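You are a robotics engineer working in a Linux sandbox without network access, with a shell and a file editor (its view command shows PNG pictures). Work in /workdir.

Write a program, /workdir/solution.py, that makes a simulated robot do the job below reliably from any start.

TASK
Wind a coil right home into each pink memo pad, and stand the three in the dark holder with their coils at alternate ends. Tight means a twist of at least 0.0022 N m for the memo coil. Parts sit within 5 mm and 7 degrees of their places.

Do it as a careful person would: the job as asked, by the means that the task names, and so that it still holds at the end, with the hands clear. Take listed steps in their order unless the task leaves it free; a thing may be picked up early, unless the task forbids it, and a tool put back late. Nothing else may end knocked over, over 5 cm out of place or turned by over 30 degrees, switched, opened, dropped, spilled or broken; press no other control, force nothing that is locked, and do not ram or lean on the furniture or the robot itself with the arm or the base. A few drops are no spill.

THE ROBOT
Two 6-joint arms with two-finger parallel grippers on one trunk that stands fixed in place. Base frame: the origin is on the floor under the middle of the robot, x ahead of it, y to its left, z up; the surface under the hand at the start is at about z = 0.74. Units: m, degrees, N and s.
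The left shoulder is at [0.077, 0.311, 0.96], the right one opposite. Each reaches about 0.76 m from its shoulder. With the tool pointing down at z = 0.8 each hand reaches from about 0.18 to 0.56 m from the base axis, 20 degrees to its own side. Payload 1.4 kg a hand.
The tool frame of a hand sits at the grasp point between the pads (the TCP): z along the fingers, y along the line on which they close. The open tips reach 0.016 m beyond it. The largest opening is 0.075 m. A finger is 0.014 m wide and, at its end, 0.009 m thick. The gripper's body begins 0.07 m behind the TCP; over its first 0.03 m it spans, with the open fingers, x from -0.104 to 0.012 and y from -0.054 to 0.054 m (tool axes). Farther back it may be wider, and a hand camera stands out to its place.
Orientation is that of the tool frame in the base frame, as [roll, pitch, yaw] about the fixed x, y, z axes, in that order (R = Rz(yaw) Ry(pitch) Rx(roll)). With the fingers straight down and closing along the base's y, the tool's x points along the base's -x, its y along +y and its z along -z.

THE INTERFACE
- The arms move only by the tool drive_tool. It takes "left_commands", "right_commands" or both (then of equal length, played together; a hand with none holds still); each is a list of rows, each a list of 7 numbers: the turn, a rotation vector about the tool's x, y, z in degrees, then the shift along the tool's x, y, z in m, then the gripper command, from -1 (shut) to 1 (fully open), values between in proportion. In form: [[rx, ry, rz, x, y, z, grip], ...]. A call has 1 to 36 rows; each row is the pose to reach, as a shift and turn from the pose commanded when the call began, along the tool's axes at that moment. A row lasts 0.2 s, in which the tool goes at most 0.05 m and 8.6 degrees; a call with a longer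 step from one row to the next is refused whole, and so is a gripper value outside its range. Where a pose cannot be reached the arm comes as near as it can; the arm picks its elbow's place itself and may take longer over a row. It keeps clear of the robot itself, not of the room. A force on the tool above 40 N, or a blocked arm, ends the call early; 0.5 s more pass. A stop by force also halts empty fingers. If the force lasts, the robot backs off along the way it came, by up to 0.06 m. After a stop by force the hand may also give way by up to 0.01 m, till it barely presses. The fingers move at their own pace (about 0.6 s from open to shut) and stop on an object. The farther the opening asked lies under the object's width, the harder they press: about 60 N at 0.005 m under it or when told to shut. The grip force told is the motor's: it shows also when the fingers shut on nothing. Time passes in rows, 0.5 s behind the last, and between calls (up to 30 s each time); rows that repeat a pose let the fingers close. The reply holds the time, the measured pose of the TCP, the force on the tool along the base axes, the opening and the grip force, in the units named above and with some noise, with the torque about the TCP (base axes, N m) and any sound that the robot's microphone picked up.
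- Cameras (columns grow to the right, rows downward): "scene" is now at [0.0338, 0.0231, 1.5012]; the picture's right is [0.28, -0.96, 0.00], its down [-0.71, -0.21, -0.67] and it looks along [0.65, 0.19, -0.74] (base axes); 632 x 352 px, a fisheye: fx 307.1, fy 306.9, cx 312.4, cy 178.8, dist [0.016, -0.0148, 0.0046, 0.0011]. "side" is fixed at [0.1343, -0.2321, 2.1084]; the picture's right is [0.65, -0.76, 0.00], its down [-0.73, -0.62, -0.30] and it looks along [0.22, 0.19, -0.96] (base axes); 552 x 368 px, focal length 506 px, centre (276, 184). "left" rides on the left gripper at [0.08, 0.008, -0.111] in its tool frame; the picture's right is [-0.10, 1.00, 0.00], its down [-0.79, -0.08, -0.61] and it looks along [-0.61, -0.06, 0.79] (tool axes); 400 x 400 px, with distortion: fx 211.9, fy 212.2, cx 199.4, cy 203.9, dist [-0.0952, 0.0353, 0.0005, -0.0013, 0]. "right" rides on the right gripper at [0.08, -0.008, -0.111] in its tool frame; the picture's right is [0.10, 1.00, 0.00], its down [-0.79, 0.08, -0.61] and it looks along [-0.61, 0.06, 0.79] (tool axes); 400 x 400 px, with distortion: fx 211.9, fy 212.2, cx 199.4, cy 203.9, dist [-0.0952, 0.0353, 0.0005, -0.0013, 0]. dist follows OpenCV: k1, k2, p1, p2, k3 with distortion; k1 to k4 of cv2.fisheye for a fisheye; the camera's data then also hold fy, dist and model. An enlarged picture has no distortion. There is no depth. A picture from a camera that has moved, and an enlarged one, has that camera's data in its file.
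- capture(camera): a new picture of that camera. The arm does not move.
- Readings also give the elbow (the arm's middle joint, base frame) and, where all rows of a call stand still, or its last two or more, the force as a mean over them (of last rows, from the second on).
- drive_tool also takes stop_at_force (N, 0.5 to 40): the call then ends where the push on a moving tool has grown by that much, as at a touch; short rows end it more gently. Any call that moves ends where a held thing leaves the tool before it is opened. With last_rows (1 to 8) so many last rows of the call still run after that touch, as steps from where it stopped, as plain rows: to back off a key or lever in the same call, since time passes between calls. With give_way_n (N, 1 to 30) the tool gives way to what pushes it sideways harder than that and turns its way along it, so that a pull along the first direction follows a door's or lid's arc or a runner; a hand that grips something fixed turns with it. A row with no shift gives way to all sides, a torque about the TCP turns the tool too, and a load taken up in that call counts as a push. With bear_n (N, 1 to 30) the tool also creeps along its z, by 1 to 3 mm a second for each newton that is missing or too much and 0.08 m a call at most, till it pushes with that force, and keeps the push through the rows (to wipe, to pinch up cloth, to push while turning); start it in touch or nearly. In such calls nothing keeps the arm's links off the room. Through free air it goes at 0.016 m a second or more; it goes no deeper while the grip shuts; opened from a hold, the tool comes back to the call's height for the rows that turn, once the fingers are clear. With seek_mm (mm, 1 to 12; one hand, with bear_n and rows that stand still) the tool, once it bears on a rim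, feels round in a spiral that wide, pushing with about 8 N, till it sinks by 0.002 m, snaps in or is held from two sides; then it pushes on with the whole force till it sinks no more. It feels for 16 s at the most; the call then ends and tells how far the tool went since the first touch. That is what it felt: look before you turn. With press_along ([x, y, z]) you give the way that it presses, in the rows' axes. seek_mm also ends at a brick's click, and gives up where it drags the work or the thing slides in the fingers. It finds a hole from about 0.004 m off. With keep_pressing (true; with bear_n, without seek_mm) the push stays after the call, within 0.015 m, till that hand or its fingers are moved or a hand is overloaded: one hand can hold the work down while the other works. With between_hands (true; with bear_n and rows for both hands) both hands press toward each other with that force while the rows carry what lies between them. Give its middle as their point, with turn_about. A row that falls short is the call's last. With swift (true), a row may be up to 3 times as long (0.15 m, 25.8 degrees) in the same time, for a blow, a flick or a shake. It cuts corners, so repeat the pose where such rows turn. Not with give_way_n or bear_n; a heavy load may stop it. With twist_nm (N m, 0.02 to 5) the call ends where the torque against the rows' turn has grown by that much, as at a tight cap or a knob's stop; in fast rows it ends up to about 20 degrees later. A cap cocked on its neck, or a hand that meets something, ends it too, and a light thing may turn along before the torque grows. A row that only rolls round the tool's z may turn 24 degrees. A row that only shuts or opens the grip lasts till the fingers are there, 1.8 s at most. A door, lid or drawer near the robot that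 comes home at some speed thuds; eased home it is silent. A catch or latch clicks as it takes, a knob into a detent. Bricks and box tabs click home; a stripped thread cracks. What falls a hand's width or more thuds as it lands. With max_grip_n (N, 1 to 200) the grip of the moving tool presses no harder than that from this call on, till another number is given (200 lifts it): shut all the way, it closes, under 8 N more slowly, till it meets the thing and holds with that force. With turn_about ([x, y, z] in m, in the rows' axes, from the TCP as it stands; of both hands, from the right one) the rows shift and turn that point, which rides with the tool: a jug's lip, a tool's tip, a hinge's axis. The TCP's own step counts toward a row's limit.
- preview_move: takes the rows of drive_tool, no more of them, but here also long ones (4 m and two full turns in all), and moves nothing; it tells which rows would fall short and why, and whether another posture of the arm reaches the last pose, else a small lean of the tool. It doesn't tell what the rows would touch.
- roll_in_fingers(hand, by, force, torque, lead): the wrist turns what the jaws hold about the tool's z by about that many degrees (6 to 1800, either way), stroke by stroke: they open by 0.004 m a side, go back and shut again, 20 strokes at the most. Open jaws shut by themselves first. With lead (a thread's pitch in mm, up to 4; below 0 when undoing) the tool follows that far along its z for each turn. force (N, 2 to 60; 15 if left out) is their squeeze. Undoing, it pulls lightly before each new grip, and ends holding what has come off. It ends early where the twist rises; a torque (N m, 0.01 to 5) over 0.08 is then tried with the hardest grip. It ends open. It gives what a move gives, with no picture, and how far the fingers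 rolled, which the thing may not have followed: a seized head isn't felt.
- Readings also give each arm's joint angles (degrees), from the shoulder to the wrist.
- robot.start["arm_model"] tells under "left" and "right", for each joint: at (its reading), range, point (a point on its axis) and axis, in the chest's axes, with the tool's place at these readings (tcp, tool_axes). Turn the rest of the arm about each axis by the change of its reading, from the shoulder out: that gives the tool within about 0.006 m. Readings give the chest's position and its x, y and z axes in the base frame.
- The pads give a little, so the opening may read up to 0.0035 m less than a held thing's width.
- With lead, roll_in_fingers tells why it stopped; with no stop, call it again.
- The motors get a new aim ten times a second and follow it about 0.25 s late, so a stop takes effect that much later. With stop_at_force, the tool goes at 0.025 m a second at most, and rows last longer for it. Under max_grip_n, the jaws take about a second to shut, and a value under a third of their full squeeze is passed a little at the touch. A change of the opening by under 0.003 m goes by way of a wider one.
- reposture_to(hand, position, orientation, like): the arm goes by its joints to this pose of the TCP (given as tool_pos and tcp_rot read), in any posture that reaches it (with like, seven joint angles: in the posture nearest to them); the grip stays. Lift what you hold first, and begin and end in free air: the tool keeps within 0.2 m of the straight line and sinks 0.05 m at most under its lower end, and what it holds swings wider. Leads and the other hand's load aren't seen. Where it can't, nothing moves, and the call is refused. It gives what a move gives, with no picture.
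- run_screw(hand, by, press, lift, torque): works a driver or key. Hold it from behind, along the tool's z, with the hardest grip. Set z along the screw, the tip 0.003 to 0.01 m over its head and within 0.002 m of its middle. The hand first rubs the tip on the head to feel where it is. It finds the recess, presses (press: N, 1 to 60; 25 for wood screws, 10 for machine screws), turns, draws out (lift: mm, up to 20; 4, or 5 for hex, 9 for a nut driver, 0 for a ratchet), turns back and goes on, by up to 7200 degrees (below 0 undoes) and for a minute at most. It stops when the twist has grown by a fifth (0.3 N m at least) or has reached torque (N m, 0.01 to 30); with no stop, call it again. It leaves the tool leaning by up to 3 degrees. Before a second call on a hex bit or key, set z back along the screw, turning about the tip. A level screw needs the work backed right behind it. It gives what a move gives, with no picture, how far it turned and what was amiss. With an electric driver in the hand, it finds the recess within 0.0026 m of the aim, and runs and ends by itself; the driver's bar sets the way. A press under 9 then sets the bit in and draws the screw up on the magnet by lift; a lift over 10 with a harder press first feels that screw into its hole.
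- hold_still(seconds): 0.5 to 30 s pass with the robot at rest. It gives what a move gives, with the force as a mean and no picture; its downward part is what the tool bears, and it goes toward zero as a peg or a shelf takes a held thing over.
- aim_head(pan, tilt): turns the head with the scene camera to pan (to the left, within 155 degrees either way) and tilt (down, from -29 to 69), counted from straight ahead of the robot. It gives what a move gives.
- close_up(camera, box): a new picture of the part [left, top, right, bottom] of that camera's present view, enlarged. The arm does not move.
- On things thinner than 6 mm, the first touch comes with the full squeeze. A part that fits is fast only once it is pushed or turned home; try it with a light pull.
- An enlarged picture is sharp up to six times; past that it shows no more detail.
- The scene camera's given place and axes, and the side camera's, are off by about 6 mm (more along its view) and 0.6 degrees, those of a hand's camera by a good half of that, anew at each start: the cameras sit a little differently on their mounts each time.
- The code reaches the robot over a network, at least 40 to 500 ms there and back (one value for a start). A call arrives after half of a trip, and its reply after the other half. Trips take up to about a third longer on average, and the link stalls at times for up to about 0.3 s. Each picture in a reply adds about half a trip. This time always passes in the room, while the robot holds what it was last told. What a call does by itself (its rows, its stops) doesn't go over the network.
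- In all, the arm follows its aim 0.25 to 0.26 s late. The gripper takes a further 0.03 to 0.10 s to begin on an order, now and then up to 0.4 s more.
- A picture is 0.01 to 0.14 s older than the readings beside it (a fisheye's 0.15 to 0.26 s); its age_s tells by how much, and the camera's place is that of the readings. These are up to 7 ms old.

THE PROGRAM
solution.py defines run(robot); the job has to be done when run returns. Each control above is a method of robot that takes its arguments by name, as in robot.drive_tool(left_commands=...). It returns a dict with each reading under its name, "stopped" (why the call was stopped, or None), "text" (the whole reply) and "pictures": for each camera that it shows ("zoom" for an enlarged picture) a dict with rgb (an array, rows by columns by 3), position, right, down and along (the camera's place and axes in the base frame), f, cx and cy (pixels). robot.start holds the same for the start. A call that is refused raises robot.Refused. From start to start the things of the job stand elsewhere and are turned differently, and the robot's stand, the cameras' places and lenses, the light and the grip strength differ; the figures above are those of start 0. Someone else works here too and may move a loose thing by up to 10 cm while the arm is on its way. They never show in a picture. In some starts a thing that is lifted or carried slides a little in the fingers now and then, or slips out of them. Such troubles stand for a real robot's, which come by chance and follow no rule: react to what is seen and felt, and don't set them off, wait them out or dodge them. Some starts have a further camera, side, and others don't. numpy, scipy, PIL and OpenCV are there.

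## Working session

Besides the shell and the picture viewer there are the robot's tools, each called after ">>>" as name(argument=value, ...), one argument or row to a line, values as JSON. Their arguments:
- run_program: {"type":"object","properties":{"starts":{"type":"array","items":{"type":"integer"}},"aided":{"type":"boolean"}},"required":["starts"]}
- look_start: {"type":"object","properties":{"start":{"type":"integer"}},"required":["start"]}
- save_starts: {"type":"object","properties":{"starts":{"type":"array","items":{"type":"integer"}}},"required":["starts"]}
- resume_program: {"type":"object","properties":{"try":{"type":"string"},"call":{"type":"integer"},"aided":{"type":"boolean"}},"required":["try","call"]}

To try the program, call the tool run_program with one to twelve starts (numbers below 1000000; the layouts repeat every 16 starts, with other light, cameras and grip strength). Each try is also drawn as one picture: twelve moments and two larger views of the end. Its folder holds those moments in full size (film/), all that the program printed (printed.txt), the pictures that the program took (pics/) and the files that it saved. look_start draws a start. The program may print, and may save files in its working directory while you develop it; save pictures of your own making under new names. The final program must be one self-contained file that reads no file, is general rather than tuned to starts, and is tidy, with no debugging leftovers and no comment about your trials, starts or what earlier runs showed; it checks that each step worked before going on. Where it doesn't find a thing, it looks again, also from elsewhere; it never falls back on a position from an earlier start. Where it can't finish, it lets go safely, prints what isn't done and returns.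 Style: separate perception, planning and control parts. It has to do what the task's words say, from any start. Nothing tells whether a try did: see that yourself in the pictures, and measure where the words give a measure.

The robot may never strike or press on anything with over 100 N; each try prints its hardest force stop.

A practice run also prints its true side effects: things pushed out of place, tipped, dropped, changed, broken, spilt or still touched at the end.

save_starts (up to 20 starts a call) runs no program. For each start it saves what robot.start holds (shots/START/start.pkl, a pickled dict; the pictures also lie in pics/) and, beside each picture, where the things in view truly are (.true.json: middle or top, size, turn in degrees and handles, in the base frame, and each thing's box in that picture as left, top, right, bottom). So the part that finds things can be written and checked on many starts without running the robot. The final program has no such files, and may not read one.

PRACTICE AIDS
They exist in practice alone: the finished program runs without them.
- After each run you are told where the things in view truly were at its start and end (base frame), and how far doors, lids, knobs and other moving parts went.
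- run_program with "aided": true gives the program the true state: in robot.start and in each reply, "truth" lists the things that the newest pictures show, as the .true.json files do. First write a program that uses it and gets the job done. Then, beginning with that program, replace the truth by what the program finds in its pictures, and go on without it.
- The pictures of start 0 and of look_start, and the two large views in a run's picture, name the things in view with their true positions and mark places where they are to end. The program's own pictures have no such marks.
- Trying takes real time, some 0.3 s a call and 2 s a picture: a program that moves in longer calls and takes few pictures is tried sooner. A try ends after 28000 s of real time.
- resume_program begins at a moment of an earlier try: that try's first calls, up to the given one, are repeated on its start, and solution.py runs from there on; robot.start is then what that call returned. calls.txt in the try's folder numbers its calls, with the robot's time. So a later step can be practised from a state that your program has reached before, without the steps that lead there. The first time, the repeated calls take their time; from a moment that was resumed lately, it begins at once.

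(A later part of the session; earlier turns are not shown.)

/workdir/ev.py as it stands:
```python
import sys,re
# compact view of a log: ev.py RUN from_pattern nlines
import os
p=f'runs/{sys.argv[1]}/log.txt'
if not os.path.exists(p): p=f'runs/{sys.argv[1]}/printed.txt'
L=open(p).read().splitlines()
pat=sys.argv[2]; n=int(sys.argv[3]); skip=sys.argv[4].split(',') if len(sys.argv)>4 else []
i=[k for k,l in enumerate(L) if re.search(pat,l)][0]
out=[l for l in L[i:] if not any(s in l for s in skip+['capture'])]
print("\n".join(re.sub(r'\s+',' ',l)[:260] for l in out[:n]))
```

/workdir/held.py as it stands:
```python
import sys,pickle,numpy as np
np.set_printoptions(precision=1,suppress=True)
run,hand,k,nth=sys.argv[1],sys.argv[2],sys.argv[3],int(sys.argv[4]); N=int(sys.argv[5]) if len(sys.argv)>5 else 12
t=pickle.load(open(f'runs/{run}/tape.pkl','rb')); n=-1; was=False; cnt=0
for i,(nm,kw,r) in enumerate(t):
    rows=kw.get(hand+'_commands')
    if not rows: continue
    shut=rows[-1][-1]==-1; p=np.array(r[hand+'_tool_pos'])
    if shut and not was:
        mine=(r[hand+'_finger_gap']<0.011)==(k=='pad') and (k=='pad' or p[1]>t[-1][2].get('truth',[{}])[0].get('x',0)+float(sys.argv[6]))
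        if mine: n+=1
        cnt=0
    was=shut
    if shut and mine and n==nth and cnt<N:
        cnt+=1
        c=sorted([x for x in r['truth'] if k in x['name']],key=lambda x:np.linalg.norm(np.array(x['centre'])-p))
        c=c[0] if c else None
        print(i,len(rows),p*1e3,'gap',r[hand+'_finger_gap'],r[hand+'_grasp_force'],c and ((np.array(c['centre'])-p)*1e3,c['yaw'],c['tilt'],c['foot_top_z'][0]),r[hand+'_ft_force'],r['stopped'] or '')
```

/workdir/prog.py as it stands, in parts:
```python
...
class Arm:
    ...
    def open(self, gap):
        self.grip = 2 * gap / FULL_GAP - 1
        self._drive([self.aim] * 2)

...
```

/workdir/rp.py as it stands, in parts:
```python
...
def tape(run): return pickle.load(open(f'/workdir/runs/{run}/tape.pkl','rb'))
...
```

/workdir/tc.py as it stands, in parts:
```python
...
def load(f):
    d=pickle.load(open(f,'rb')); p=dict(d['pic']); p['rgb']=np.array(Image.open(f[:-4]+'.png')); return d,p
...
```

```bash
cd /workdir; python3 held.py 021_start36 right pad 2 6; python3 slides.py 021; python3 ev.py 021_start44 '^bind coil 3' 150 plain,observe,close_up,truth,fit,"see pad","coil [" | grep -v "drive left 2 " | cut -c1-140 | head -30;  python3 rp.py 021_start36 | tail -c 420
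```

```text
501 2 [346.5  33.3 788.3] gap 0.0076 23.8 (array([  3.5, -11.3, -19.3]), -79.0, 0, 0.74) [0.0, -0.1, -0.3] 
502 10 [346.   33.5 837.3] gap 0.0076 24.2 (array([  3. , -11.5, -20.3]), -79.0, 0, 0.788) [1.5, 0.5, -1.0] 
503 16 [363.  -91.3 839.3] gap 0.0 37.1 (array([ 33. ,  64.3, -89.3]), -91.0, 81, 0.74) [-0.4, 1.2, 1.2] stopped in row 10 (right hand): the held thing left the tool; the commanded pose is now the measured one
021_start36 c-2 c-2 c1 p-1 p1 p1 p-5@5 p-1
021_start37 c-3 c-2 c1 p-1 p-2 p-2 p3 p3 p3
021_start38 c-2 c-1 c2 p-1 p1 p2 p1 p2
021_start39 c-2 c-1 c3 p1 p1 p-4@12 p2 p2
021_start40 c-4 c-2 c1 p-2 p-2 p4@16 p4 p3
021_start41 c-3 c-1 c-1 p-5@2 p-1 p-5@2 p1 p2
021_start42 c-1 c1 c1 p-2 p-6@2 p-13@1 p3 p2 p4
021_start43 c-3 c-1 c1 p-1 p-1 p3 p3 p3
021_start44 c-4@8 c-4 c-8@2 p-5@2 p-6@6 p3 p-4@2 p-27@1
021_start45 c0 c-2 c-2 c-1 p-4 p-5@2 p-4@2 p1 p2 p1
021_start46 c-1 c1 c2 p-6@2 p-5@2 p-12@2 p2 p-4@1 p2
021_start47 c-1 c1 c1 p-2 p-3 p-2 p1
bind coil 3 pad 3 Strokes(lean=15, first=80, last=-120)
 drive left 23 deg [-0.19 -0.14 -0.2 ] mm [-0.52 0.23 2.66] [-0.4 0.9 -0.1] 0.0352 
 see coil 3 deg [ 0.57 -0.57 10. ] mm [-0.71 -0.15 0.92]
 drive left 7 deg [ 0.03 -0.06 0.19] mm [-0.56 1.16 2.74] [-2.1 0.3 -0.3] 0.0352 
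 drive left 8 deg [0.1 0.13 0.19] mm [-0.79 1.36 0.39] [-0.5 0.5 -0.4] 0.0142 
 drive left 6 deg [ 0.03 -0.06 -0.01] mm [ 0.77 -0.87 0.56] [-2.4 1. -0.2] 0.0142 
 see coil 3 deg [-1.08 -0.02 0.01] mm [ 0.93 -0.77 0.86]
 drive left 16 deg [-0.12 0.14 -0.21] mm [-1.19 1.49 0.51] [ 1.1 -0.4 -0.1] 0.0142 
 see coil 3 deg [-0.2 0.11 0. ] mm [-0.35 -0.72 -0.32]
 coil on thread deg [-0.72 -0.18 69.67] mm [ 2.9 0.11 73.1 ]
 centre_on left [-0.08]
 drive left 8 deg [-0. 0.04 0.28] mm [0.19 1.83 1.29] [ 0.2 0.1 -0.1] 0.0142 
 see coil 3 deg [0.17 0.04 0. ] mm [-0.22 0.19 0.07]
 coil on thread deg [-0. -0.22 70.06] mm [ 1.23 0.84 61.22]
 see coil 3 deg [-0.08 0.05 0. ] mm [-0.01 -0.03 -0.04]
 coil on thread deg [-0.06 -0.04 70.05] mm [ 0.44 -0.15 60.89]
 drive left 4 deg [ 0. -0.07 0.09] mm [0.9 1.13 2.94] [0.4 0.2 0.8] 0.0142 
 drive left 23 deg [-0.31 -0.8 0.43] mm [ 0.76 -0.34 5.14] [0.5 0.8 5.6] 0.0142 
 see coil 3 deg [-0.04 -0.18 0. ] mm [ 0.2 -0.03 0.22]
 coil on thread deg [ 0.35 -1.54 -89.61] mm [ 4.31 1.17 58.93]
 drive left 31 deg [-0.17 0.22 0.1 ] mm [-0.96 0.42 -0.24] [ 0.4 -0.3 0.5] 0.0142 
bind coil 3 pad 3 Strokes(lean=15, first=80, last=-120)
 drive left 4 deg [-0.07 0.23 0.07] mm [0.17 0.67 2.71] [-0.5 0.8 -0.6] 0.0142 
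 see coil 3 deg [ 0.12 -0.28 -10. ] mm [0.51 0.33 1.64]
 coil on thread deg [ 0.26 -0.21 59.98] mm [ 0.16 0.33 74.76]
 centre_on left [0.08]
 drive left 7 deg [0.19 0.22 0.14] mm [-0.76 0.14 1.14] [ 1.2 -0.5 0.2] 0.0142 
 see coil 3 deg [ 0.02 -0.06 0. ] mm [-0.04 -0.04 0.14]
 coil on thread deg [ 0.25 -0.1 60.03] mm [-0.11 0.29 62.3 ]
 drive left 4 deg [0.2 0.2 0.21] mm [-1.02 0.49 1.91] [-0.1 0.4 0.4] 0.0142 
(518, 'cap'), (519, 'clo'), (521, 'cap'), (522, 'clo'), (524, 'cap'), (525, 'clo'), (529, 'cap'), (530, 'clo'), (534, 'cap'), (535, 'clo'), (536, 'cap'), (537, 'clo'), (539, 'cap'), (540, 'clo'), (542, 'cap'), (543, 'clo'), (545, 'cap'), (546, 'clo'), (550, 'cap'), (551, 'clo'), (555, 'cap'), (556, 'clo'), (557, 'cap'), (558, 'clo'), (560, 'cap'), (561, 'clo'), (563, 'cap'), (564, 'clo'), (566, 'cap'), (567, 'clo')]
```

```bash
cd /workdir; python3 held.py 021_start44 right pad 2 30 | cut -c1-130 | awk 'NR<6 || NR%4==0'; python3 - <<'E'
import pickle
t=pickle.load(open('/workdir/runs/021_start36/tape.pkl','rb'))
print([(i,c[1]) for i,c in enumerate(t) if i>503 and c[0] in('capture','close_up')][:5])
print([x for x in t[510][2]['truth'] if abs(x['centre'][1])<0.05])
E
grep -n "search" runs/021_start36/log.txt; python3 rp.py 021_start36 508 509 513 514
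```

```text
547 2 [356.2   6.5 785.3] gap 0.0084 23.3 (array([ -5.2,   3.5, -16.3]), -82.0, 0, 0.74) [0.5, -0.2, -0.2] 
548 10 [356.6   7.  836.1] gap 0.0072 20.2 (array([ -5.6,  10. , -38.1]), -82.0, 1, 0.769) [-0.5, 0.7, -0.3] 
549 16 [ 366.5 -266.5  838.2] gap 0.007 20.0 (array([  4.5,   1.5, -43.2]), -180.0, 2, 0.764) [-0.4, -0.1, -0.9] 
552 16 [ 516.7 -271.4  857.5] gap 0.007 19.6 (array([  4.3,   1.4, -43.5]), 179.0, 2, 0.784) [0.5, 0.3, -0.6] 
555 3 [ 513.3 -272.2  850.7] gap 0.007 19.6 (array([  5.7,   1.2, -42.7]), 180.0, 0, 0.778) [1.7, -0.1, -0.5] 
558 2 [ 516.2 -272.7  852. ] gap 0.007 19.3 (array([  5.8,   1.7, -42. ]), -180.0, 0, 0.781) [-1.5, -0.5, -0.2] 
562 2 [ 515.1 -271.7  851.4] gap 0.007 19.2 (array([  5.9,   0.7, -42.4]), 180.0, 0, 0.78) [0.0, -0.8, 0.5] 
570 2 [ 514.4 -270.6  851.8] gap 0.007 19.5 (array([  6.6,  -0.4, -41.8]), -180.0, 0, 0.78) [0.0, 0.8, -0.2] 
578 8 [ 512.9 -271.   839.9] gap 0.007 19.8 (array([  6.1,   1. , -42.9]), -180.0, 0, 0.768) [-1.2, -0.5, 0.2] 
584 4 [ 507.7 -271.1  826.1] gap 0.007 19.2 (array([  6.3,   0.1, -42.1]), -180.0, 0, 0.754) [-0.1, 0.8, -1.1] 
[(508, {'camera': 'scene'}), (509, {'camera': 'scene', 'box': [286, 176, 421, 310]}), (513, {'camera': 'right'}), (514, {'camera': 'right', 'box': [115, 65, 281, 231]}), (515, {'camera': 'right'})]
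[{'name': 'punched memo pad', 'centre': [0.396, -0.027, 0.75], 'size': [0.09, 0.008, 0.058], 'yaw': -91.0, 'tilt': 81, 'foot_top_z': [0.74, 0.76]}, {'name': 'memo coil', 'centre': [0.408, 0.016, 0.753], 'size': [0.015, 0.015, 0.076], 'yaw': -113.0, 'tilt': 81, 'foot_top_z': [0.738, 0.769]}]
1344:   search pad 2 None
1413:   search pad 2 None
1482:   search pad 2 None
```

View /tmp/m1.png

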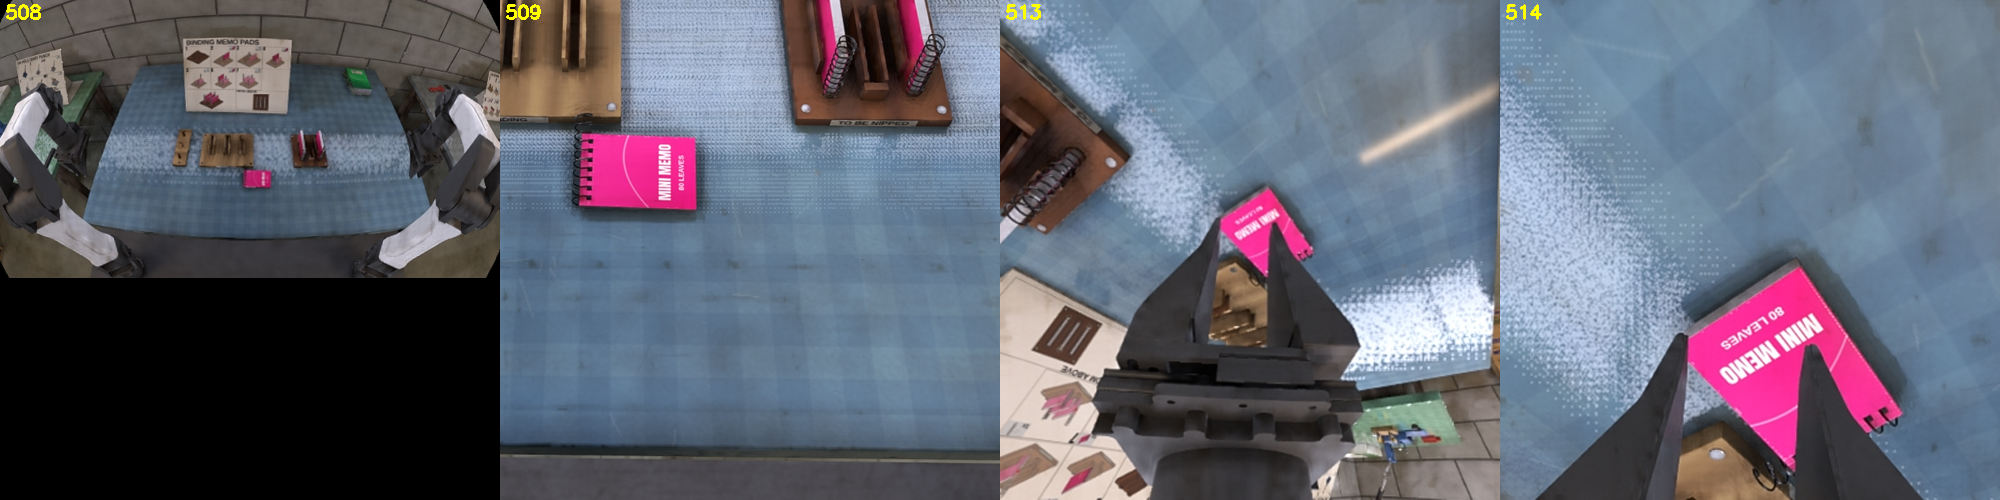

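```bash
cd /workdir; for s in 36 44; do awk '/^take pad 2 left/{f=1} f' runs/021_start$s/log.txt | grep "see pad\|^take\|   down" | sed 's/ \+/ /g' | head -7; done
echo; python3 - <<'E'
import re,glob,numpy as np
for d in ('019','020','021'):
    out=[]
    for f in sorted(glob.glob(f'/workdir/runs/{d}_start*/log.txt')):
        L=[l for l in open(f) if re.match(r'(take|   see pad|   down|passing)',l)]
        for k,l in enumerate(L):
            if l.startswith('take') and 'right' in l and k>2 and L[k-2].startswith('   down') and any(x.startswith('passing') for x in L[max(0,k-7):k]):
                v=[np.array(re.findall(r'mm \[([^\]]*)\]',x)[0].split(),float) for x in (L[k-1],L[k+1]) if 'mm [' in x]
                out.append('/'.join('%.0f'%np.linalg.norm(a[:2]) for a in v))
    print(d,' '.join(out))
E
awk '/^take pad 2 right/{f=1} f' runs/021_start36/log.txt | grep -m7 "fit" | sed 's/ \+/ /g'
```

```text
take pad 2 left [ 0. 0. 0.04 -0. 10. 0. ]
 see pad 2 deg [-0.12 0.09 -0.1 ] mm [-0.09 0.27 -0.02]
 see pad 2 deg [-0.02 0.52 -0.07] mm [-0.81 0.76 -0.1 ]
 down [-1.15 -0.01 0.16]
 see pad 2 deg [0.1 0.37 0.15] mm [ 0.72 -0.23 0.2 ]
take pad 2 right [ 0. 0. 0.04 180. 10. 0. ]
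 see pad 2 deg [ 0.27 -0.05 0.05] mm [-0.32 -0.56 -0.48]
take pad 2 left [ 0. 0. 0.04 -0. 15. 0. ]
 see pad 2 deg [ 0.08 -0.66 0.02] mm [-1.99 0.94 -0.12]
 see pad 2 deg [0.18 0.56 0.42] mm [-0.45 -0.75 -1.34]
 down [0.02 0.87 5.98]
 see pad 2 deg [-0.12 0.09 -0.36] mm [-0.33 1.05 -5.11]
take pad 2 right [ 0. 0. 0.04 180. 10. 0. ]
 see pad 2 deg [ 0.43 0.12 -0.36] mm [-0.18 1.78 -1.58]

019 2/1 1/0 0/1 1/0 1/1 2/2 0/1 1/1 2/1 1/1 1/1 0/2 1/1 1/1 1/1 2/1 1/1 0/1 2/1 1/2 0/1 1/2 0/2 1/1 1/1 1/1 1/1 1/2 0/2
020 5/4 2/1 1/1 1/1 1/0 2/1 1/0 1/1 1/1 2/1 1/2 1/2 1/1 1/1 1/1 1/1
021 1/1 1/1 2/2 2/1 2/0 2/1 2/1 0/1 1/1 1/1 0/1 1/1 0/1 1/1 0/1 1/2 1/1 1/1 2/1 1/2 1/1 1/0 1/1 1/2 2/1 0/1 1/1 1/0 1/1
 fit [47 92 78] [80 95 80] deg [-0.35 0.15 0.07] mm [ 0.47 -0.46 -0.08]
 fit [78 92 79] [116 95 81] deg [-0.31 0.15 0.05] mm [ 0.49 -0.41 -0.06]
 fit [47 92 78] [80 95 80] deg [-0.35 0.16 0.07] mm [ 0.46 -0.46 -0.09]
 fit [67 82 66] [116 95 73] deg [-0.25 -0.38 0.07] mm [ 5.16 -0.37 -3.36]
 fit [41 86 70] [80 95 93] deg [-0.78 0.28 0.07] mm [-3.53 -0.81 3.65]
 fit [55 53 13] [105 88 41] deg [-0.29 -0.01 0.07] mm [15.68 -0.39 -0.7 ]
 fit [73 59 15] [116 95 66] deg [-0.35 0.23 -0.05] mm [-12.8 -0.38 0.93]
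```

```bash
cd /workdir && wc -l src/*.py && cat build.sh dv.sh && cat src/p1_geometry.py
```

```text
   67 src/dev.py
   75 src/faults.py
    6 src/log0.py
  271 src/p1_geometry.py
  361 src/p2_perception.py
  345 src/p3_world.py
  151 src/p4_planning.py
  148 src/p5_control.py
  420 src/p6_job.py
 1844 total
#!/bin/bash
# usage: build.sh out [extra files]
cd /workdir; out=$1; shift
cat src/p[1-9]_*.py "$@" > $out
#!/bin/bash
# dv.sh [run call] : build the dev solution
cd /workdir; ./build.sh solution.py src/dev.py; cp solution.py prog.py
if [ -n "$1" ]; then echo "RESUME = ('$1', $2)" >> solution.py; fi
"""Wind a coil into each of three memo pads and stand the pads in the holder.

The left hand takes each coil off its peg and screws it into a pad that stands in the rack.
Each pad then goes to the holder in the right hand, by way of the cloth if that hand cannot
reach it. The hands' cameras guide every approach and keep the arms calibrated.

Parts: geometry, shapes of the things, perception, planning, control, the job.
Poses are 4 x 4 matrices. Lengths are in metres, and angles in degrees unless stated.
"""
from collections import namedtuple
from contextlib import suppress
from itertools import product

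import cv2
import numpy as np
from scipy.ndimage import map_coordinates
from scipy.spatial.transform import Rotation

MM = 1e-3
HANDS = ("left", "right")
PADS = ("pad 1", "pad 2", "pad 3")
COILS = ("coil 1", "coil 2", "coil 3")


class Trouble(Exception):
    """A step did not work out."""


# ---------------------------------------------------------------------------
# Geometry
# ---------------------------------------------------------------------------

def frame(rotation=None, origin=(0, 0, 0)):
    pose = np.eye(4)
    pose[:3, 3] = origin
    if rotation is not None:
        pose[:3, :3] = rotation
    return pose


def shift(x=0.0, y=0.0, z=0.0):
    return frame(origin=(x, y, z))


def turn(axis, degrees):
    return frame(Rotation.from_euler(axis, degrees, degrees=True).as_matrix())


def inverse(pose):
    back = pose[:3, :3].T
    return frame(back, -back @ pose[:3, 3])


def carry(pose, points):
    return np.asarray(points, float) @ pose[:3, :3].T + pose[:3, 3]


def nudge(vector):
    """The pose of a rotation vector (radians) followed by a shift."""
    return frame(cv2.Rodrigues(np.array(vector[:3], float))[0], vector[3:6])


def difference(goal, pose):
    """Rotation vector (radians) and shift from pose to goal, in the base axes."""
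    spin = Rotation.from_matrix(goal[:3, :3] @ pose[:3, :3].T).as_rotvec()
    return np.r_[spin, goal[:3, 3] - pose[:3, 3]]


def displaced(pose, vector):
    """The pose after a turn about its own origin and a shift, in the base axes."""
    return frame(nudge(vector)[:3, :3] @ pose[:3, :3], pose[:3, 3] + vector[3:6])


def apart(a, b):
    """Distance and angle between two poses."""
    step = difference(a, b)
    return np.linalg.norm(step[3:]), np.degrees(np.linalg.norm(step[:3]))


def from_axes(axes, origin):
    u, _, v = np.linalg.svd(np.array(axes, float).T)
    return frame(u @ v, origin)


def swung(a, b):
    """The smallest turn that takes one unit vector to another."""
    axis = np.cross(a, b)
    sine = max(np.linalg.norm(axis), 1e-12)
    return nudge([*axis / sine * np.arctan2(sine, np.dot(a, b)), 0, 0, 0])


def upright(origin, yaw=0.0):
    return shift(*origin) @ turn("z", yaw)


def heading(pose):
    return np.degrees(np.arctan2(pose[1, 0], pose[0, 0]))


def levelled(pose):
    """The upright pose with the same heading, at zero height."""
    return upright((*pose[:2, 3], 0), heading(pose))


def spread(degrees, metres):
    """Standard deviations of a pose: three of the turn, three of the shift."""
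    return np.r_[np.radians(np.broadcast_to(degrees, 3)), np.broadcast_to(metres, 3)]


class Chain:
    """Kinematics of one arm, in radians of its six moving joints."""

    JOINTS = [0, 1, 3, 4, 5, 6]

    def __init__(self, start, hand):
        model = start["arm_model"][hand]
        chest = from_axes(start["chest axes"], start["chest position"])
        axes = np.array(model["axis"], float)[self.JOINTS] @ chest[:3, :3].T
        self.axes = axes / np.linalg.norm(axes, axis=1)[:, None]
        self.points = carry(chest, model["point"])[self.JOINTS]
        self.home = np.radians(model["at"])[self.JOINTS]
        self.limits = np.radians(model["range"])[self.JOINTS]
        self.home_tool = chest @ from_axes(model["tool_axes"], model["tcp"])

    def _links(self, joints):
        links = [np.eye(4)]
        for axis, point, angle in zip(self.axes, self.points, joints - self.home):
            rotation = cv2.Rodrigues(axis * angle)[0]
            links.append(links[-1] @ frame(rotation, point - rotation @ point))
        return np.array(links)

    def tool(self, joints):
        return self._links(joints)[-1] @ self.home_tool

    def solve(self, goal, joints):
        """The joints that put the tool at goal, or None if there are none near."""
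        for _ in range(30):
            links = self._links(joints)
            tool = links[-1] @ self.home_tool
            error = difference(goal, tool)
            if abs(error).max() < 1e-5:
                return joints
            axes = np.einsum("nij,nj->ni", links[:-1, :3, :3], self.axes)
            points = np.einsum("nij,nj->ni", links[:-1, :3, :3], self.points) + links[:-1, :3, 3]
            slope = np.c_[axes, np.cross(axes, tool[:3, 3] - points)].T
            step = np.linalg.solve(slope.T @ slope + 1e-6 * np.eye(6), slope.T @ error)
            joints = joints + step * min(1.0, 0.4 / abs(step).max())
        return None

    def margin(self, joints):
        """Degrees from the nearest joint limit."""
        return np.degrees(np.minimum(joints - self.limits[:, 0], self.limits[:, 1] - joints).min())


# ---------------------------------------------------------------------------
# Shapes of the things
# ---------------------------------------------------------------------------

CLOTH, WOOD, DARK_WOOD, PINK, PAPER, STEEL, HIDDEN = range(7)
COLOURS = np.array([[105, 135, 165], [175, 130, 85], [105, 65, 45], [205, 28, 108],
                    [215, 212, 228], [180, 180, 190], [0, 0, 0]], float)

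TABLE_HEIGHT = 0.74
PINCH = 8 * MM  # from the TCP towards the fingertips, to where things are held
PLATE = 12.2 * MM
WALL_HEIGHT = 20 * MM
SCREW_RADIUS, SCREW_HEIGHT = 3.7 * MM, 0.65 * MM
PAD_LENGTH, PAD_THICKNESS, PAD_HEIGHT = 90 * MM, 8.1 * MM, 58 * MM
COIL_RADIUS, COIL_PITCH, COIL_TURNS, WIRE = 6.47 * MM, 7.5 * MM, 10, 1.4 * MM
COIL_LENGTH, COIL_WIDTH = COIL_PITCH * COIL_TURNS, 2 * COIL_RADIUS + WIRE

# Frames: a fixture's is at the middle of its plate's top, a pad's at the middle
# of its foot with the holes towards -x, a coil's at its foot with the wire's end at +y.
RACK_SLOTS = [shift(y=y * MM) for y in (-55, 0, 55)]
HOLDER_SLOTS = [shift(y=-34 * MM), turn("z", 180), shift(y=34 * MM)]
PEGS = {coil: shift(x=x * MM, z=0.6 * MM) for coil, x in zip(COILS, (-50, 0, 50))}
THREAD = shift(x=-44 * MM)

# Heights of a coil's foot in its pad: at the first hole, and wound right home.
COIL_SEATED, COIL_HOME = 55.8 * MM, 2.6 * MM


class Shape:
    """Boxes (low corner, high corner, materials across x, y and z) and screw heads, in mm."""

    def __init__(self, boxes, screws=()):
        corners = np.array([box[:2] for box in boxes], float) * MM
        self.low, self.high = corners.min(axis=1), corners.max(axis=1)
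        self.materials = np.array([np.broadcast_to(box[2], 3) for box in boxes])
        self.screws = np.array(screws, float).reshape(-1, 2) * MM
        self.points, self.tangents = self._outline()

    def _outline(self):
        """Points and tangents along all edges."""
        points, tangents = [np.zeros((0, 3))], [np.zeros((0, 3))]
        for low, high, materials in zip(self.low, self.high, self.materials):
            if materials[0] == HIDDEN:
                continue
            for axis, first, second in product(range(3), (low, high), (low, high)):
                length = high[axis] - low[axis]
                count = max(4, round(length / (4 * MM)))
                end = min(2 * MM, length / 3)
                edge = np.zeros((count, 3))
                edge[:, axis] = np.linspace(low[axis] + end, high[axis] - end, count)
                edge[:, axis - 1], edge[:, axis - 2] = first[axis - 1], second[axis - 2]
                points.append(edge)
                tangents.append(np.tile(np.eye(3)[axis], (count, 1)))
        angles = np.arange(12) * np.pi / 6
        ring = np.c_[np.cos(angles), np.sin(angles), np.zeros(12)]
        for x, y in self.screws:
            points.append(SCREW_RADIUS * ring + (x, y, SCREW_HEIGHT))
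            tangents.append(np.roll(ring, -3, axis=0))
        return np.vstack(points), np.vstack(tangents)

    def cast(self, origin, rays):
        """How far along each ray the shape is met (inf if not), and its material there."""
        rays = np.where(abs(rays) < 1e-9, 1e-9, rays)
        a, b = (self.low - origin) / rays[:, None], (self.high - origin) / rays[:, None]
        near = np.minimum(a, b)
        enter = near.max(axis=2)
        enter[(enter > np.maximum(a, b).min(axis=2)) | (enter < 0)] = np.inf
        rows, box = np.arange(len(rays)), enter.argmin(axis=1)
        depth, material = enter[rows, box], self.materials[box, near[rows, box].argmax(axis=1)]
        level = (SCREW_HEIGHT - origin[2]) / rays[:, 2]
        for screw in self.screws:
            off = np.linalg.norm(origin[:2] + level[:, None] * rays[:, :2] - screw, axis=1)
            hit = (off < SCREW_RADIUS) & (level > 0) & (level < depth)
            depth[hit], material[hit] = level[hit], STEEL
        return depth, material


def slotted_plate(half_x, half_y, screw, slots, material):
    """A plate with two side walls and an end stop for each slot; its near edge bears a label."""
    thickness, height = PLATE / MM, WALL_HEIGHT / MM
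    boxes = [((-half_x, -half_y, -thickness), (half_x, half_y, 0), material),
             ((-half_x - 0.2, -36, -thickness), (-half_x, 36, 0), HIDDEN)]
    walls = [((-28.2, 4.8, 0), (49.8, 8.8, height)), ((-28.2, -4.8, 0), (49.8, -8.8, height)),
             ((45.8, -4.8, 0), (49.8, 4.8, height))]
    for slot, wall in product(slots, walls):
        boxes.append((*carry(slot, np.array(wall) * MM) / MM, material))
    return Shape(boxes, [(a * screw[0], b * screw[1]) for a, b in product((-1, 1), repeat=2)])


def gripper_shape(gap):
    """A rough outline of the fingers and the gripper's body, in the tool frame."""
    boxes = [((-106, -62, -100), (14, 62, -62), HIDDEN)]
    inner = gap / 2 / MM
    for side, (front, back, width, thickness) in product(
            (-1, 1), ((16, 6, 12, 5), (6, -10, 28, 10), (-10, -30, 44, 18), (-30, -70, 75, 32))):
        boxes.append(((-width, side * inner, back), (7, side * (inner + thickness), front), HIDDEN))
    return Shape(boxes)


def helix(turns):
    """Points on the middle of the wire, that many turns from its lower end."""
    angle = 2 * np.pi * turns
    return np.c_[-COIL_RADIUS * np.sin(angle), COIL_RADIUS * np.cos(angle), COIL_PITCH * turns]


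def screwed(degrees):
    """The motion of a coil along its own helix; clockwise from above takes it down."""
    return turn("z", degrees) @ shift(z=degrees / 360 * COIL_PITCH)


FIXTURES = {
    "rack": slotted_plate(69.5, 94.1, (61, 86.5), RACK_SLOTS, WOOD),
    "holder": slotted_plate(69.3, 62.8, (60.7, 55.2), HOLDER_SLOTS, DARK_WOOD),
    "board": Shape([((-79.3, -24.8, -PLATE / MM), (79.3, 24.8, 0), WOOD)], [(-70.8, 0), (70.8, 0)]),
}
PAD = Shape([(np.array([-PAD_LENGTH / 2, -PAD_THICKNESS / 2, 0]) / MM,
              np.array([PAD_LENGTH / 2, PAD_THICKNESS / 2, PAD_HEIGHT]) / MM, (PAPER, PINK, PAPER))])
```

```bash
cd /workdir && cat src/p2_perception.py
```

```text
# ---------------------------------------------------------------------------
# Perception: pictures
# ---------------------------------------------------------------------------

def chroma(rgb):
    """Colour without brightness: red against blue, and purple against green."""
    share = (rgb + 6.0) / (rgb + 6.0).sum(axis=-1, keepdims=True)
    return np.stack([share[..., 0] - share[..., 2],
                     (share[..., 0] + share[..., 2]) / 2 - share[..., 1]], axis=-1)


TONES = chroma(COLOURS)


def picture_pose(picture):
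    return from_axes([picture[axis] for axis in ("right", "down", "along")], picture["position"])


class View:
    """A picture and its lens. Points and rays are in the frame of the camera."""

    def __init__(self, picture, camera_pose):
        self.rgb = np.asarray(picture["rgb"], np.float32)
        self.size = np.array(self.rgb.shape[1::-1])
        self.axes = camera_pose[:3, :3].T @ picture_pose(picture)[:3, :3]
        self.focal = np.array([picture["f"], picture.get("fy", picture["f"])])
        self.centre = np.array([picture["cx"], picture["cy"]]) - 0.5
        self.lens, self.dist = picture.get("model"), picture.get("dist")

    def _distort(self, flat):
        square = (flat ** 2).sum(axis=-1, keepdims=True)
        if self.lens == "fisheye":
            radius = np.sqrt(square) + 1e-12
            angle = np.arctan(radius)
            return flat * angle / radius * np.polyval([*self.dist[::-1], 1.0], angle ** 2)
        if self.lens is not None:
            k1, k2, p1, p2, k3 = self.dist
            skew = 2 * (flat @ [p2, p1])[..., None] * flat + square * [p2, p1]
            return flat * np.polyval([k3, k2, k1, 1.0], square) + skew
        return flat

    def pixels(self, points):
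        points = points @ self.axes
        flat = np.clip(points[..., :2] / np.maximum(points[..., 2:], 1e-3), -4, 4)
        return self._distort(flat) * self.focal + self.centre

    def rays(self, pixels):
        seen = (np.asarray(pixels, float) - self.centre) / self.focal
        flat = seen.copy()
        for _ in range(25 if self.lens else 0):
            flat = np.clip(flat + seen - self._distort(flat), -4, 4)
        return np.concatenate([flat, np.ones_like(flat[..., :1])], axis=-1) @ self.axes.T

    def shows(self, points, border=5):
        pixels = self.pixels(points)
        return (points[..., 2] > 0.03) & ((pixels > border) & (pixels < self.size - 1 - border)).all(axis=-1)

    def across(self, points, tangents):
        """Pixels of points on a curve, the curve's normals there, and its foreshortening."""
        pixels = self.pixels(points)
        along = self.pixels(points + 0.1 * MM * tangents) - pixels
        length = np.maximum(np.linalg.norm(along, axis=1), 1e-9)
        return (pixels, np.c_[-along[:, 1], along[:, 0]] / length[:, None],
                length * points[:, 2] / (0.1 * MM * self.focal[0]))


def sample(image, pixels):
    """An image's values between its pixels."""
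    if image.ndim == 3:
        return np.stack([sample(image[..., k], pixels) for k in range(image.shape[2])], axis=-1)
    return map_coordinates(image, [pixels[..., 1], pixels[..., 0]], order=1, mode="nearest")


def nearest(image, pixels):
    """An image's values at the nearest pixels."""
    spot = np.clip(np.rint(pixels).astype(int), 0, np.array(image.shape[1::-1]) - 1)
    return image[spot[..., 1], spot[..., 0]]


def cast(scene, rays):
    """Depth and material along rays from the camera; scene maps names to (shape, pose)."""
    depth, material = np.full(len(rays), np.inf), np.full(len(rays), CLOTH)
    for shape, pose in scene.values():
        met, made_of = shape.cast(inverse(pose)[:3, 3], rays @ pose[:3, :3])
        material = np.where(met < depth, made_of, material)
        depth = np.minimum(met, depth)
    return depth, material


# ---------------------------------------------------------------------------
# Perception: fitting outlines
# ---------------------------------------------------------------------------

Edges = namedtuple("Edges", "points pixels normals before after")
Fit = namedtuple("Fit", "values information agreeing sought")


class Marks(namedtuple("Marks", "view name points normals found sought")):
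    """Points of a thing's outline, and where across the outline a picture shows them."""

    def errors(self, pose):
        """The misses, in units of what may be expected of a true mark."""
        points = carry(pose, self.points)
        noise = np.hypot(0.4, 0.15 * MM * self.view.focal[0] / np.maximum(points[:, 2], 0.05))
        return ((self.view.pixels(points) - self.found) * self.normals).sum(axis=1) / noise


def expected_edges(view, scene, name, side=2.0):
    """The parts of a thing's outline that should show between two different colours."""
    shape, pose = scene[name]
    points = carry(pose, shape.points)
    pixels, normals, length = view.across(points, shape.tangents @ pose[:3, :3].T)
    keep = np.flatnonzero(view.shows(points) & (length > 0.2))
    keep = keep[cast(scene, points[keep])[0] > 0.995]
    far_a, a, b, far_b = (cast(scene, view.rays(pixels[keep] + step * normals[keep]))[1]
                          for step in (-side, -0.3, 0.3, side))
    clear = (far_a == a) & (far_b == b) & (a != HIDDEN) & (b != HIDDEN)
    clear &= np.linalg.norm(TONES[a] - TONES[b], axis=1) > 0.1
    keep = keep[clear]
    return Edges(shape.points[keep], pixels[keep], normals[keep], a[clear], b[clear])


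def find_edges(view, scene, name, reach):
    """Look across each expected edge, up to reach pixels, for its change of colour."""
    edges = expected_edges(view, scene, name)
    steps = np.arange(-reach - 3, reach + 3.01, 0.5)
    profile = sample(view.rgb, edges.pixels[:, None] + steps[:, None] * edges.normals[:, None])
    tone, before, after = chroma(profile), TONES[edges.before, None], TONES[edges.after, None]
    level = (tone * (after - before)).sum(axis=2) / ((after - before) ** 2).sum(axis=2)
    rise, steep = level[:, 8:] - level[:, :-8], level[:, 5:-3] - level[:, 3:-5]
    miss = np.linalg.norm(tone[:, :-8] - before, axis=2) + np.linalg.norm(tone[:, 8:] - after, axis=2)
    score = np.minimum(rise, 1) + steep - 1.5 * miss - 0.2 * (steps[4:-4] / reach) ** 2
    rows, best = np.arange(len(score)), score[:, 2:-2].argmax(axis=1) + 2
    good = (rise[rows, best] > 0.4) & (miss[rows, best] < 0.3)
    offset = steps[best + 4]
    for _ in range(2):
        middle = np.clip(np.rint((offset - steps[0]) * 2).astype(int), 4, len(steps) - 5)
        window = profile[rows[:, None], middle[:, None] + np.arange(-4, 5)]
        change = window[:, -1:] - window[:, :1]
        part = ((window - window[:, :1]) * change).sum(axis=2) / np.maximum((change ** 2).sum(axis=2), 1)
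        below = (part[:, 1:-1] < 0.5).sum(axis=1)
        low, high = part[rows, below], part[rows, below + 1]
        offset = steps[middle] + (below - 4 + np.clip((0.5 - low) / np.maximum(high - low, 1e-3), 0, 1)) / 2
    good &= np.linalg.norm(change[:, 0], axis=1) > 20
    found = edges.pixels + offset[:, None] * edges.normals
    return Marks(view, name, edges.points[good], edges.normals[good], found[good], len(good))


def best_turn(view, scene, names, reach):
    """The turn of the camera, up to reach radians, that best lays the outlines on the picture."""
    edges = Edges(*map(np.concatenate, zip(*(expected_edges(view, scene, name, 3.0) for name in names))))
    if len(edges.points) == 0:
        return np.eye(4)
    tone = chroma(cv2.GaussianBlur(view.rgb, (0, 0), 1.0))
    likeness = np.exp(-((tone[:, :, None] - TONES) ** 2).sum(axis=-1) / (2 * 0.09 ** 2))
    every = slice(None, None, max(1, len(edges.points) // 150))
    sides = [(view.rays(edges.pixels + step * edges.normals)[every], material[every])
             for step, material in ((-3, edges.before), (3, edges.after))]
    angles = np.arange(-reach, reach, 2.0 / view.focal[0])
    turns = Rotation.from_rotvec(list(product(angles, angles, (-reach / 3, 0, reach / 3)))).as_matrix()
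    score = 1.0
    for rays, material in sides:
        spot = np.clip(np.rint(view.pixels(rays @ turns)).astype(int), 0, view.size - 1)
        score = score * likeness[spot[..., 1], spot[..., 0], material]
    return frame(turns[score.mean(axis=1).argmax()])


def adjust(find, poses_of, mean, information, values, reaches):
    """Robust least squares between a prior and the marks that find() gives at ever smaller reach."""
    for reach in reaches:
        marks = find(values, reach)

        def errors(trial):
            poses = poses_of(trial)
            return np.concatenate([group.errors(poses[group.name]) for group in marks])

        misses = errors(values)
        slope = np.stack([(errors(values + 1e-6 * unit) - misses) / 1e-6
                          for unit in np.eye(len(values))], axis=1)
        share = min(1.0, 60 / max(len(misses), 1))
        for step in range(7):
            weights = share / (1 + (misses / max(1.5, 2.5 * reach * 0.6 ** step)) ** 2) ** 2
            total = information + slope.T @ (slope * weights[:, None])
            values = values - np.linalg.solve(total, slope.T @ (weights * misses) + information @ (values - mean))
            misses = errors(values)
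    poses = poses_of(values)
    agreeing = [(abs(group.errors(poses[group.name])) < 2.5).sum() for group in marks]
    return Fit(values, total, np.array(agreeing), np.array([group.sought for group in marks]))


# ---------------------------------------------------------------------------
# Perception: pads and coils
# ---------------------------------------------------------------------------

def paper_lines():
    """Points and tangents along the middle of a pad's four narrow faces."""
    corners = np.array([(-1, 0, 0), (-1, 0, 1), (1, 0, 1), (1, 0, 0), (-1, 0, 0)]) * (PAD_LENGTH / 2, 0, PAD_HEIGHT)
    points, tangents = [], []
    for start, way in zip(corners, np.diff(corners, axis=0)):
        length = np.linalg.norm(way)
        for along in np.arange(2 * MM, length - MM, 1.5 * MM):
            points.append(start + way * along / length)
            tangents.append(way / length)
    return np.array(points), np.array(tangents)


PAPER_LINES = paper_lines()


def find_paper(view, scene, name, reach):
    """Look across a pad's narrow faces, up to reach pixels, for the middle of the white band."""
    pose = scene[name][1]
    points = carry(pose, PAPER_LINES[0])
    _, normals, length = view.across(points, PAPER_LINES[1] @ pose[:3, :3].T)
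    sides = [points + sign * 0.4 * PAD_THICKNESS * pose[:3, 1] for sign in (-1, 1)]
    width = abs(((view.pixels(sides[0]) - view.pixels(sides[1])) * normals).sum(axis=1)) / 0.8
    keep = np.flatnonzero(view.shows(points) & (length > 0.25) & (width > 5) & (cast(scene, points)[0] > 0.998))
    points, normals, width = points[keep], normals[keep], width[keep]
    offsets = np.linspace(-reach, reach, 4 * reach + 1) * PAD_THICKNESS / width[:, None]
    lightness = np.log(view.rgb[..., 1] + 10)

    def level(aside):
        return sample(lightness, view.pixels(points[:, None] + (offsets + aside)[..., None] * pose[:3, 1]))

    span = PAD_THICKNESS * np.maximum(0.05, 0.9 / width)[:, None]
    falls = np.array([level(sign * (PAD_THICKNESS / 2 - span)) - level(sign * (PAD_THICKNESS / 2 + span))
                      for sign in (-1, 1)])
    score = np.sqrt(np.maximum(falls, 0).prod(axis=0))
    rows, best = np.arange(len(score)), score.argmax(axis=1)
    near_best = abs(np.arange(score.shape[1]) - best[:, None]) < 6
    weights = np.maximum(score - 0.6 * score[rows, best, None], 0) * near_best
    good = (falls[:, rows, best].min(axis=0) > 0.15) & (best > 0) & (best < 4 * reach)
    middle = (weights * offsets).sum(axis=1) / np.maximum(weights.sum(axis=1), 1e-9)
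    found = view.pixels(points + middle[:, None] * pose[:3, 1])
    return Marks(view, name, PAPER_LINES[0][keep][good], normals[good], found[good], len(good))


class WireImage:
    """How much each pixel of a view looks like dark wire at a given distance."""

    STEPS = 36

    def __init__(self, view, scene, distance):
        self.view, self.scene = view, scene
        self.width = WIRE * view.focal[0] / max(distance, 0.05)
        size = 2 * int(1.5 * self.width + 0.5) + 1
        self.bright = cv2.GaussianBlur(view.rgb.max(axis=2), (0, 0), 0.6)
        self.ground = cv2.morphologyEx(self.bright, cv2.MORPH_CLOSE,
                                       cv2.getStructuringElement(cv2.MORPH_ELLIPSE, (size, size)))
        dark = np.clip((self.ground - self.bright) / (self.ground + 10) / 0.45, 0, 1)
        self.dark = cv2.GaussianBlur(dark, (0, 0), 0.3 * self.width)

    def _unhidden(self, points):
        return self.view.shows(points) & (cast(self.scene, points)[0] > 0.995)

    def _plain(self, points):
        """Where wire would show: unhidden, and before something lighter than itself."""
        pixels, unhidden = self.view.pixels(points), self._unhidden(points)
        if not unhidden.any():
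            return unhidden
        wire = np.percentile(nearest(self.bright, pixels[unhidden]), 35)
        return unhidden & (nearest(self.ground, pixels) > 1.5 * wire + 15)

    def _crossings(self, pixels, turns):
        """Which points of the helix lie over which others in the picture."""
        close = np.linalg.norm(pixels[:, None] - pixels, axis=2) < 1.1 * self.width
        return close & (abs(turns[:, None] - turns) > 0.25)

    def best_shift(self, pose, reach):
        """The pose within reach of the given one whose helix covers the most wire."""
        points = carry(pose, helix(np.arange(0, COIL_TURNS, 1 / 17)))
        points = points[self._unhidden(points)]
        if len(points) < 20:
            return pose
        sideways = np.arange(-reach, reach + 1e-6, 0.75 * MM)
        shifts = np.array(list(product(sideways, sideways, np.arange(-5, 5) * COIL_PITCH / 10))) @ pose[:3, :3].T
        score = nearest(self.dark, self.view.pixels(points + shifts[:, None])).mean(axis=1)
        return shift(*shifts[score.argmax()]) @ pose

    def find_wire(self, pose, reach):
        """Look across the helix, where it does not cross itself, for the middle of the wire."""
        turns = np.arange(0.1, COIL_TURNS - 0.1, 1 / self.STEPS)
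        points = carry(pose, helix(turns))
        tangents = carry(pose, helix(turns + 1e-3)) - points
        pixels, normals, _ = self.view.across(points, tangents / np.linalg.norm(tangents, axis=1)[:, None])
        keep = self._plain(points) & ~self._crossings(pixels, turns).any(axis=1)
        pixels, normals = pixels[keep], normals[keep]
        steps = np.linspace(-1, 1, 21) * reach * self.width / 4
        profile = sample(self.dark, pixels[:, None] + steps[:, None] * normals[:, None])
        rows, best = np.arange(len(profile)), profile[:, 1:-1].argmax(axis=1) + 1
        left, peak, right = (profile[rows, best + k] for k in (-1, 0, 1))
        good = (peak > 0.4) & (peak >= left) & (peak >= right)
        offset = steps[best] + (steps[1] - steps[0]) * (right - left) / np.maximum(4 * peak - 2 * (left + right), 1e-6)
        found = pixels + offset[:, None] * normals
        return Marks(self.view, "coil", helix(turns[keep][good]), normals[good], found[good], len(good))

    def best_ends(self, pose):
        """Screw the pose along its helix until the wire's ends match the picture."""
        spare, length = 3 * self.STEPS, COIL_TURNS * self.STEPS
        turns = np.arange(-spare, length + spare) / self.STEPS
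        points = carry(pose, helix(turns))
        pixels, outward = self.view.pixels(points), abs(turns - COIL_TURNS / 2)
        covered = (self._crossings(pixels, turns) & (outward < outward[:, None])).any(axis=1)
        evidence = np.clip((sample(self.dark, pixels) - 0.4) / 0.25, -1, 1) * (self._plain(points) & ~covered)
        score = np.convolve(evidence, np.ones(length), "valid")
        degrees = np.arange(-spare, spare + 1) * 360 / self.STEPS
        best = (score - abs(degrees) / 90).argmax()
        LOG("   plain", round(score[best] - score[abs(degrees - degrees[best]) >= 50].max(), 1))
        return pose @ screwed(degrees[best])


def fit_coil(view, scene, guess, reach):
    """A coil's pose in the camera's frame, or None if the picture shows none within reach of the guess."""
    middle = shift(z=COIL_LENGTH / 2)
    image = WireImage(view, scene, (guess @ middle)[2, 3])
    pose = image.best_shift(guess, reach)
    for reaches in ((4, 4, 3), (3, 2)):
        def poses_of(values, pivot=pose @ middle):
            return {"coil": pivot @ nudge(values) @ inverse(middle)}

        fit = adjust(lambda values, span: [image.find_wire(poses_of(values)["coil"], span)], poses_of,
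                     np.zeros(6), np.diag(spread((4, 4, 0.5), 3 * MM) ** -2), np.zeros(6), reaches)
        pose = image.best_ends(poses_of(fit.values)["coil"])
    LOG("   coil", fit.agreeing, fit.sought)
    return pose if fit.agreeing[0] > max(25, 0.6 * fit.sought[0]) else None


def fit_pad(views, scene, guesses, pivot, doubt, bound=None):
    """A pad's pose in the camera's frame, or None if the pictures show none near the guesses.

    The doubt is that of a turn about a pivot in the pad, and of a shift, in the pad's axes.
    If the pad has a coil in it, bound is the coil's pose in the pad. The first guess is favoured.
    """
    if bound is not None:
        image = WireImage(views[-1], scene, (guesses[0] @ bound @ shift(z=COIL_LENGTH / 2))[2, 3])

    def fit_from(guess):
        def poses_of(values):
            pose = guess @ shift(*pivot) @ nudge(values) @ inverse(shift(*pivot))
            return {"pad": pose} if bound is None else {"pad": pose, "coil": pose @ bound}

        def find(values, reach):
            poses = poses_of(values)
            staged = {**scene, "pad": (PAD, poses["pad"])}
            view = views[0] if reach > 5 else views[-1]
            marks = [find_edges(view, staged, "pad", reach), find_paper(view, staged, "pad", reach)]
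            if bound is not None:
                image.scene = staged
                marks.append(image.find_wire(poses["coil"], min(reach, 4)))
            return marks

        fit = adjust(find, poses_of, np.zeros(6), np.diag(doubt ** -2), np.zeros(6), (8, 6, 5, 3, 2))
        wire, missing_wire = fit.agreeing[2:].sum(), (fit.sought - fit.agreeing)[2:].sum()
        LOG("      fit", fit.agreeing, fit.sought, STEP(inverse(guesses[0]) @ poses_of(fit.values)["pad"], np.eye(4)))
        if fit.agreeing.sum() < max(15, 0.25 * fit.sought.sum()) or (bound is not None and wire < max(6, missing_wire)):
            return -np.inf, None
        return fit.agreeing.sum() - 2 * missing_wire + 4 * (guess is guesses[0]), poses_of(fit.values)["pad"]

    return max(map(fit_from, guesses), key=lambda pair: pair[0])[1]
```

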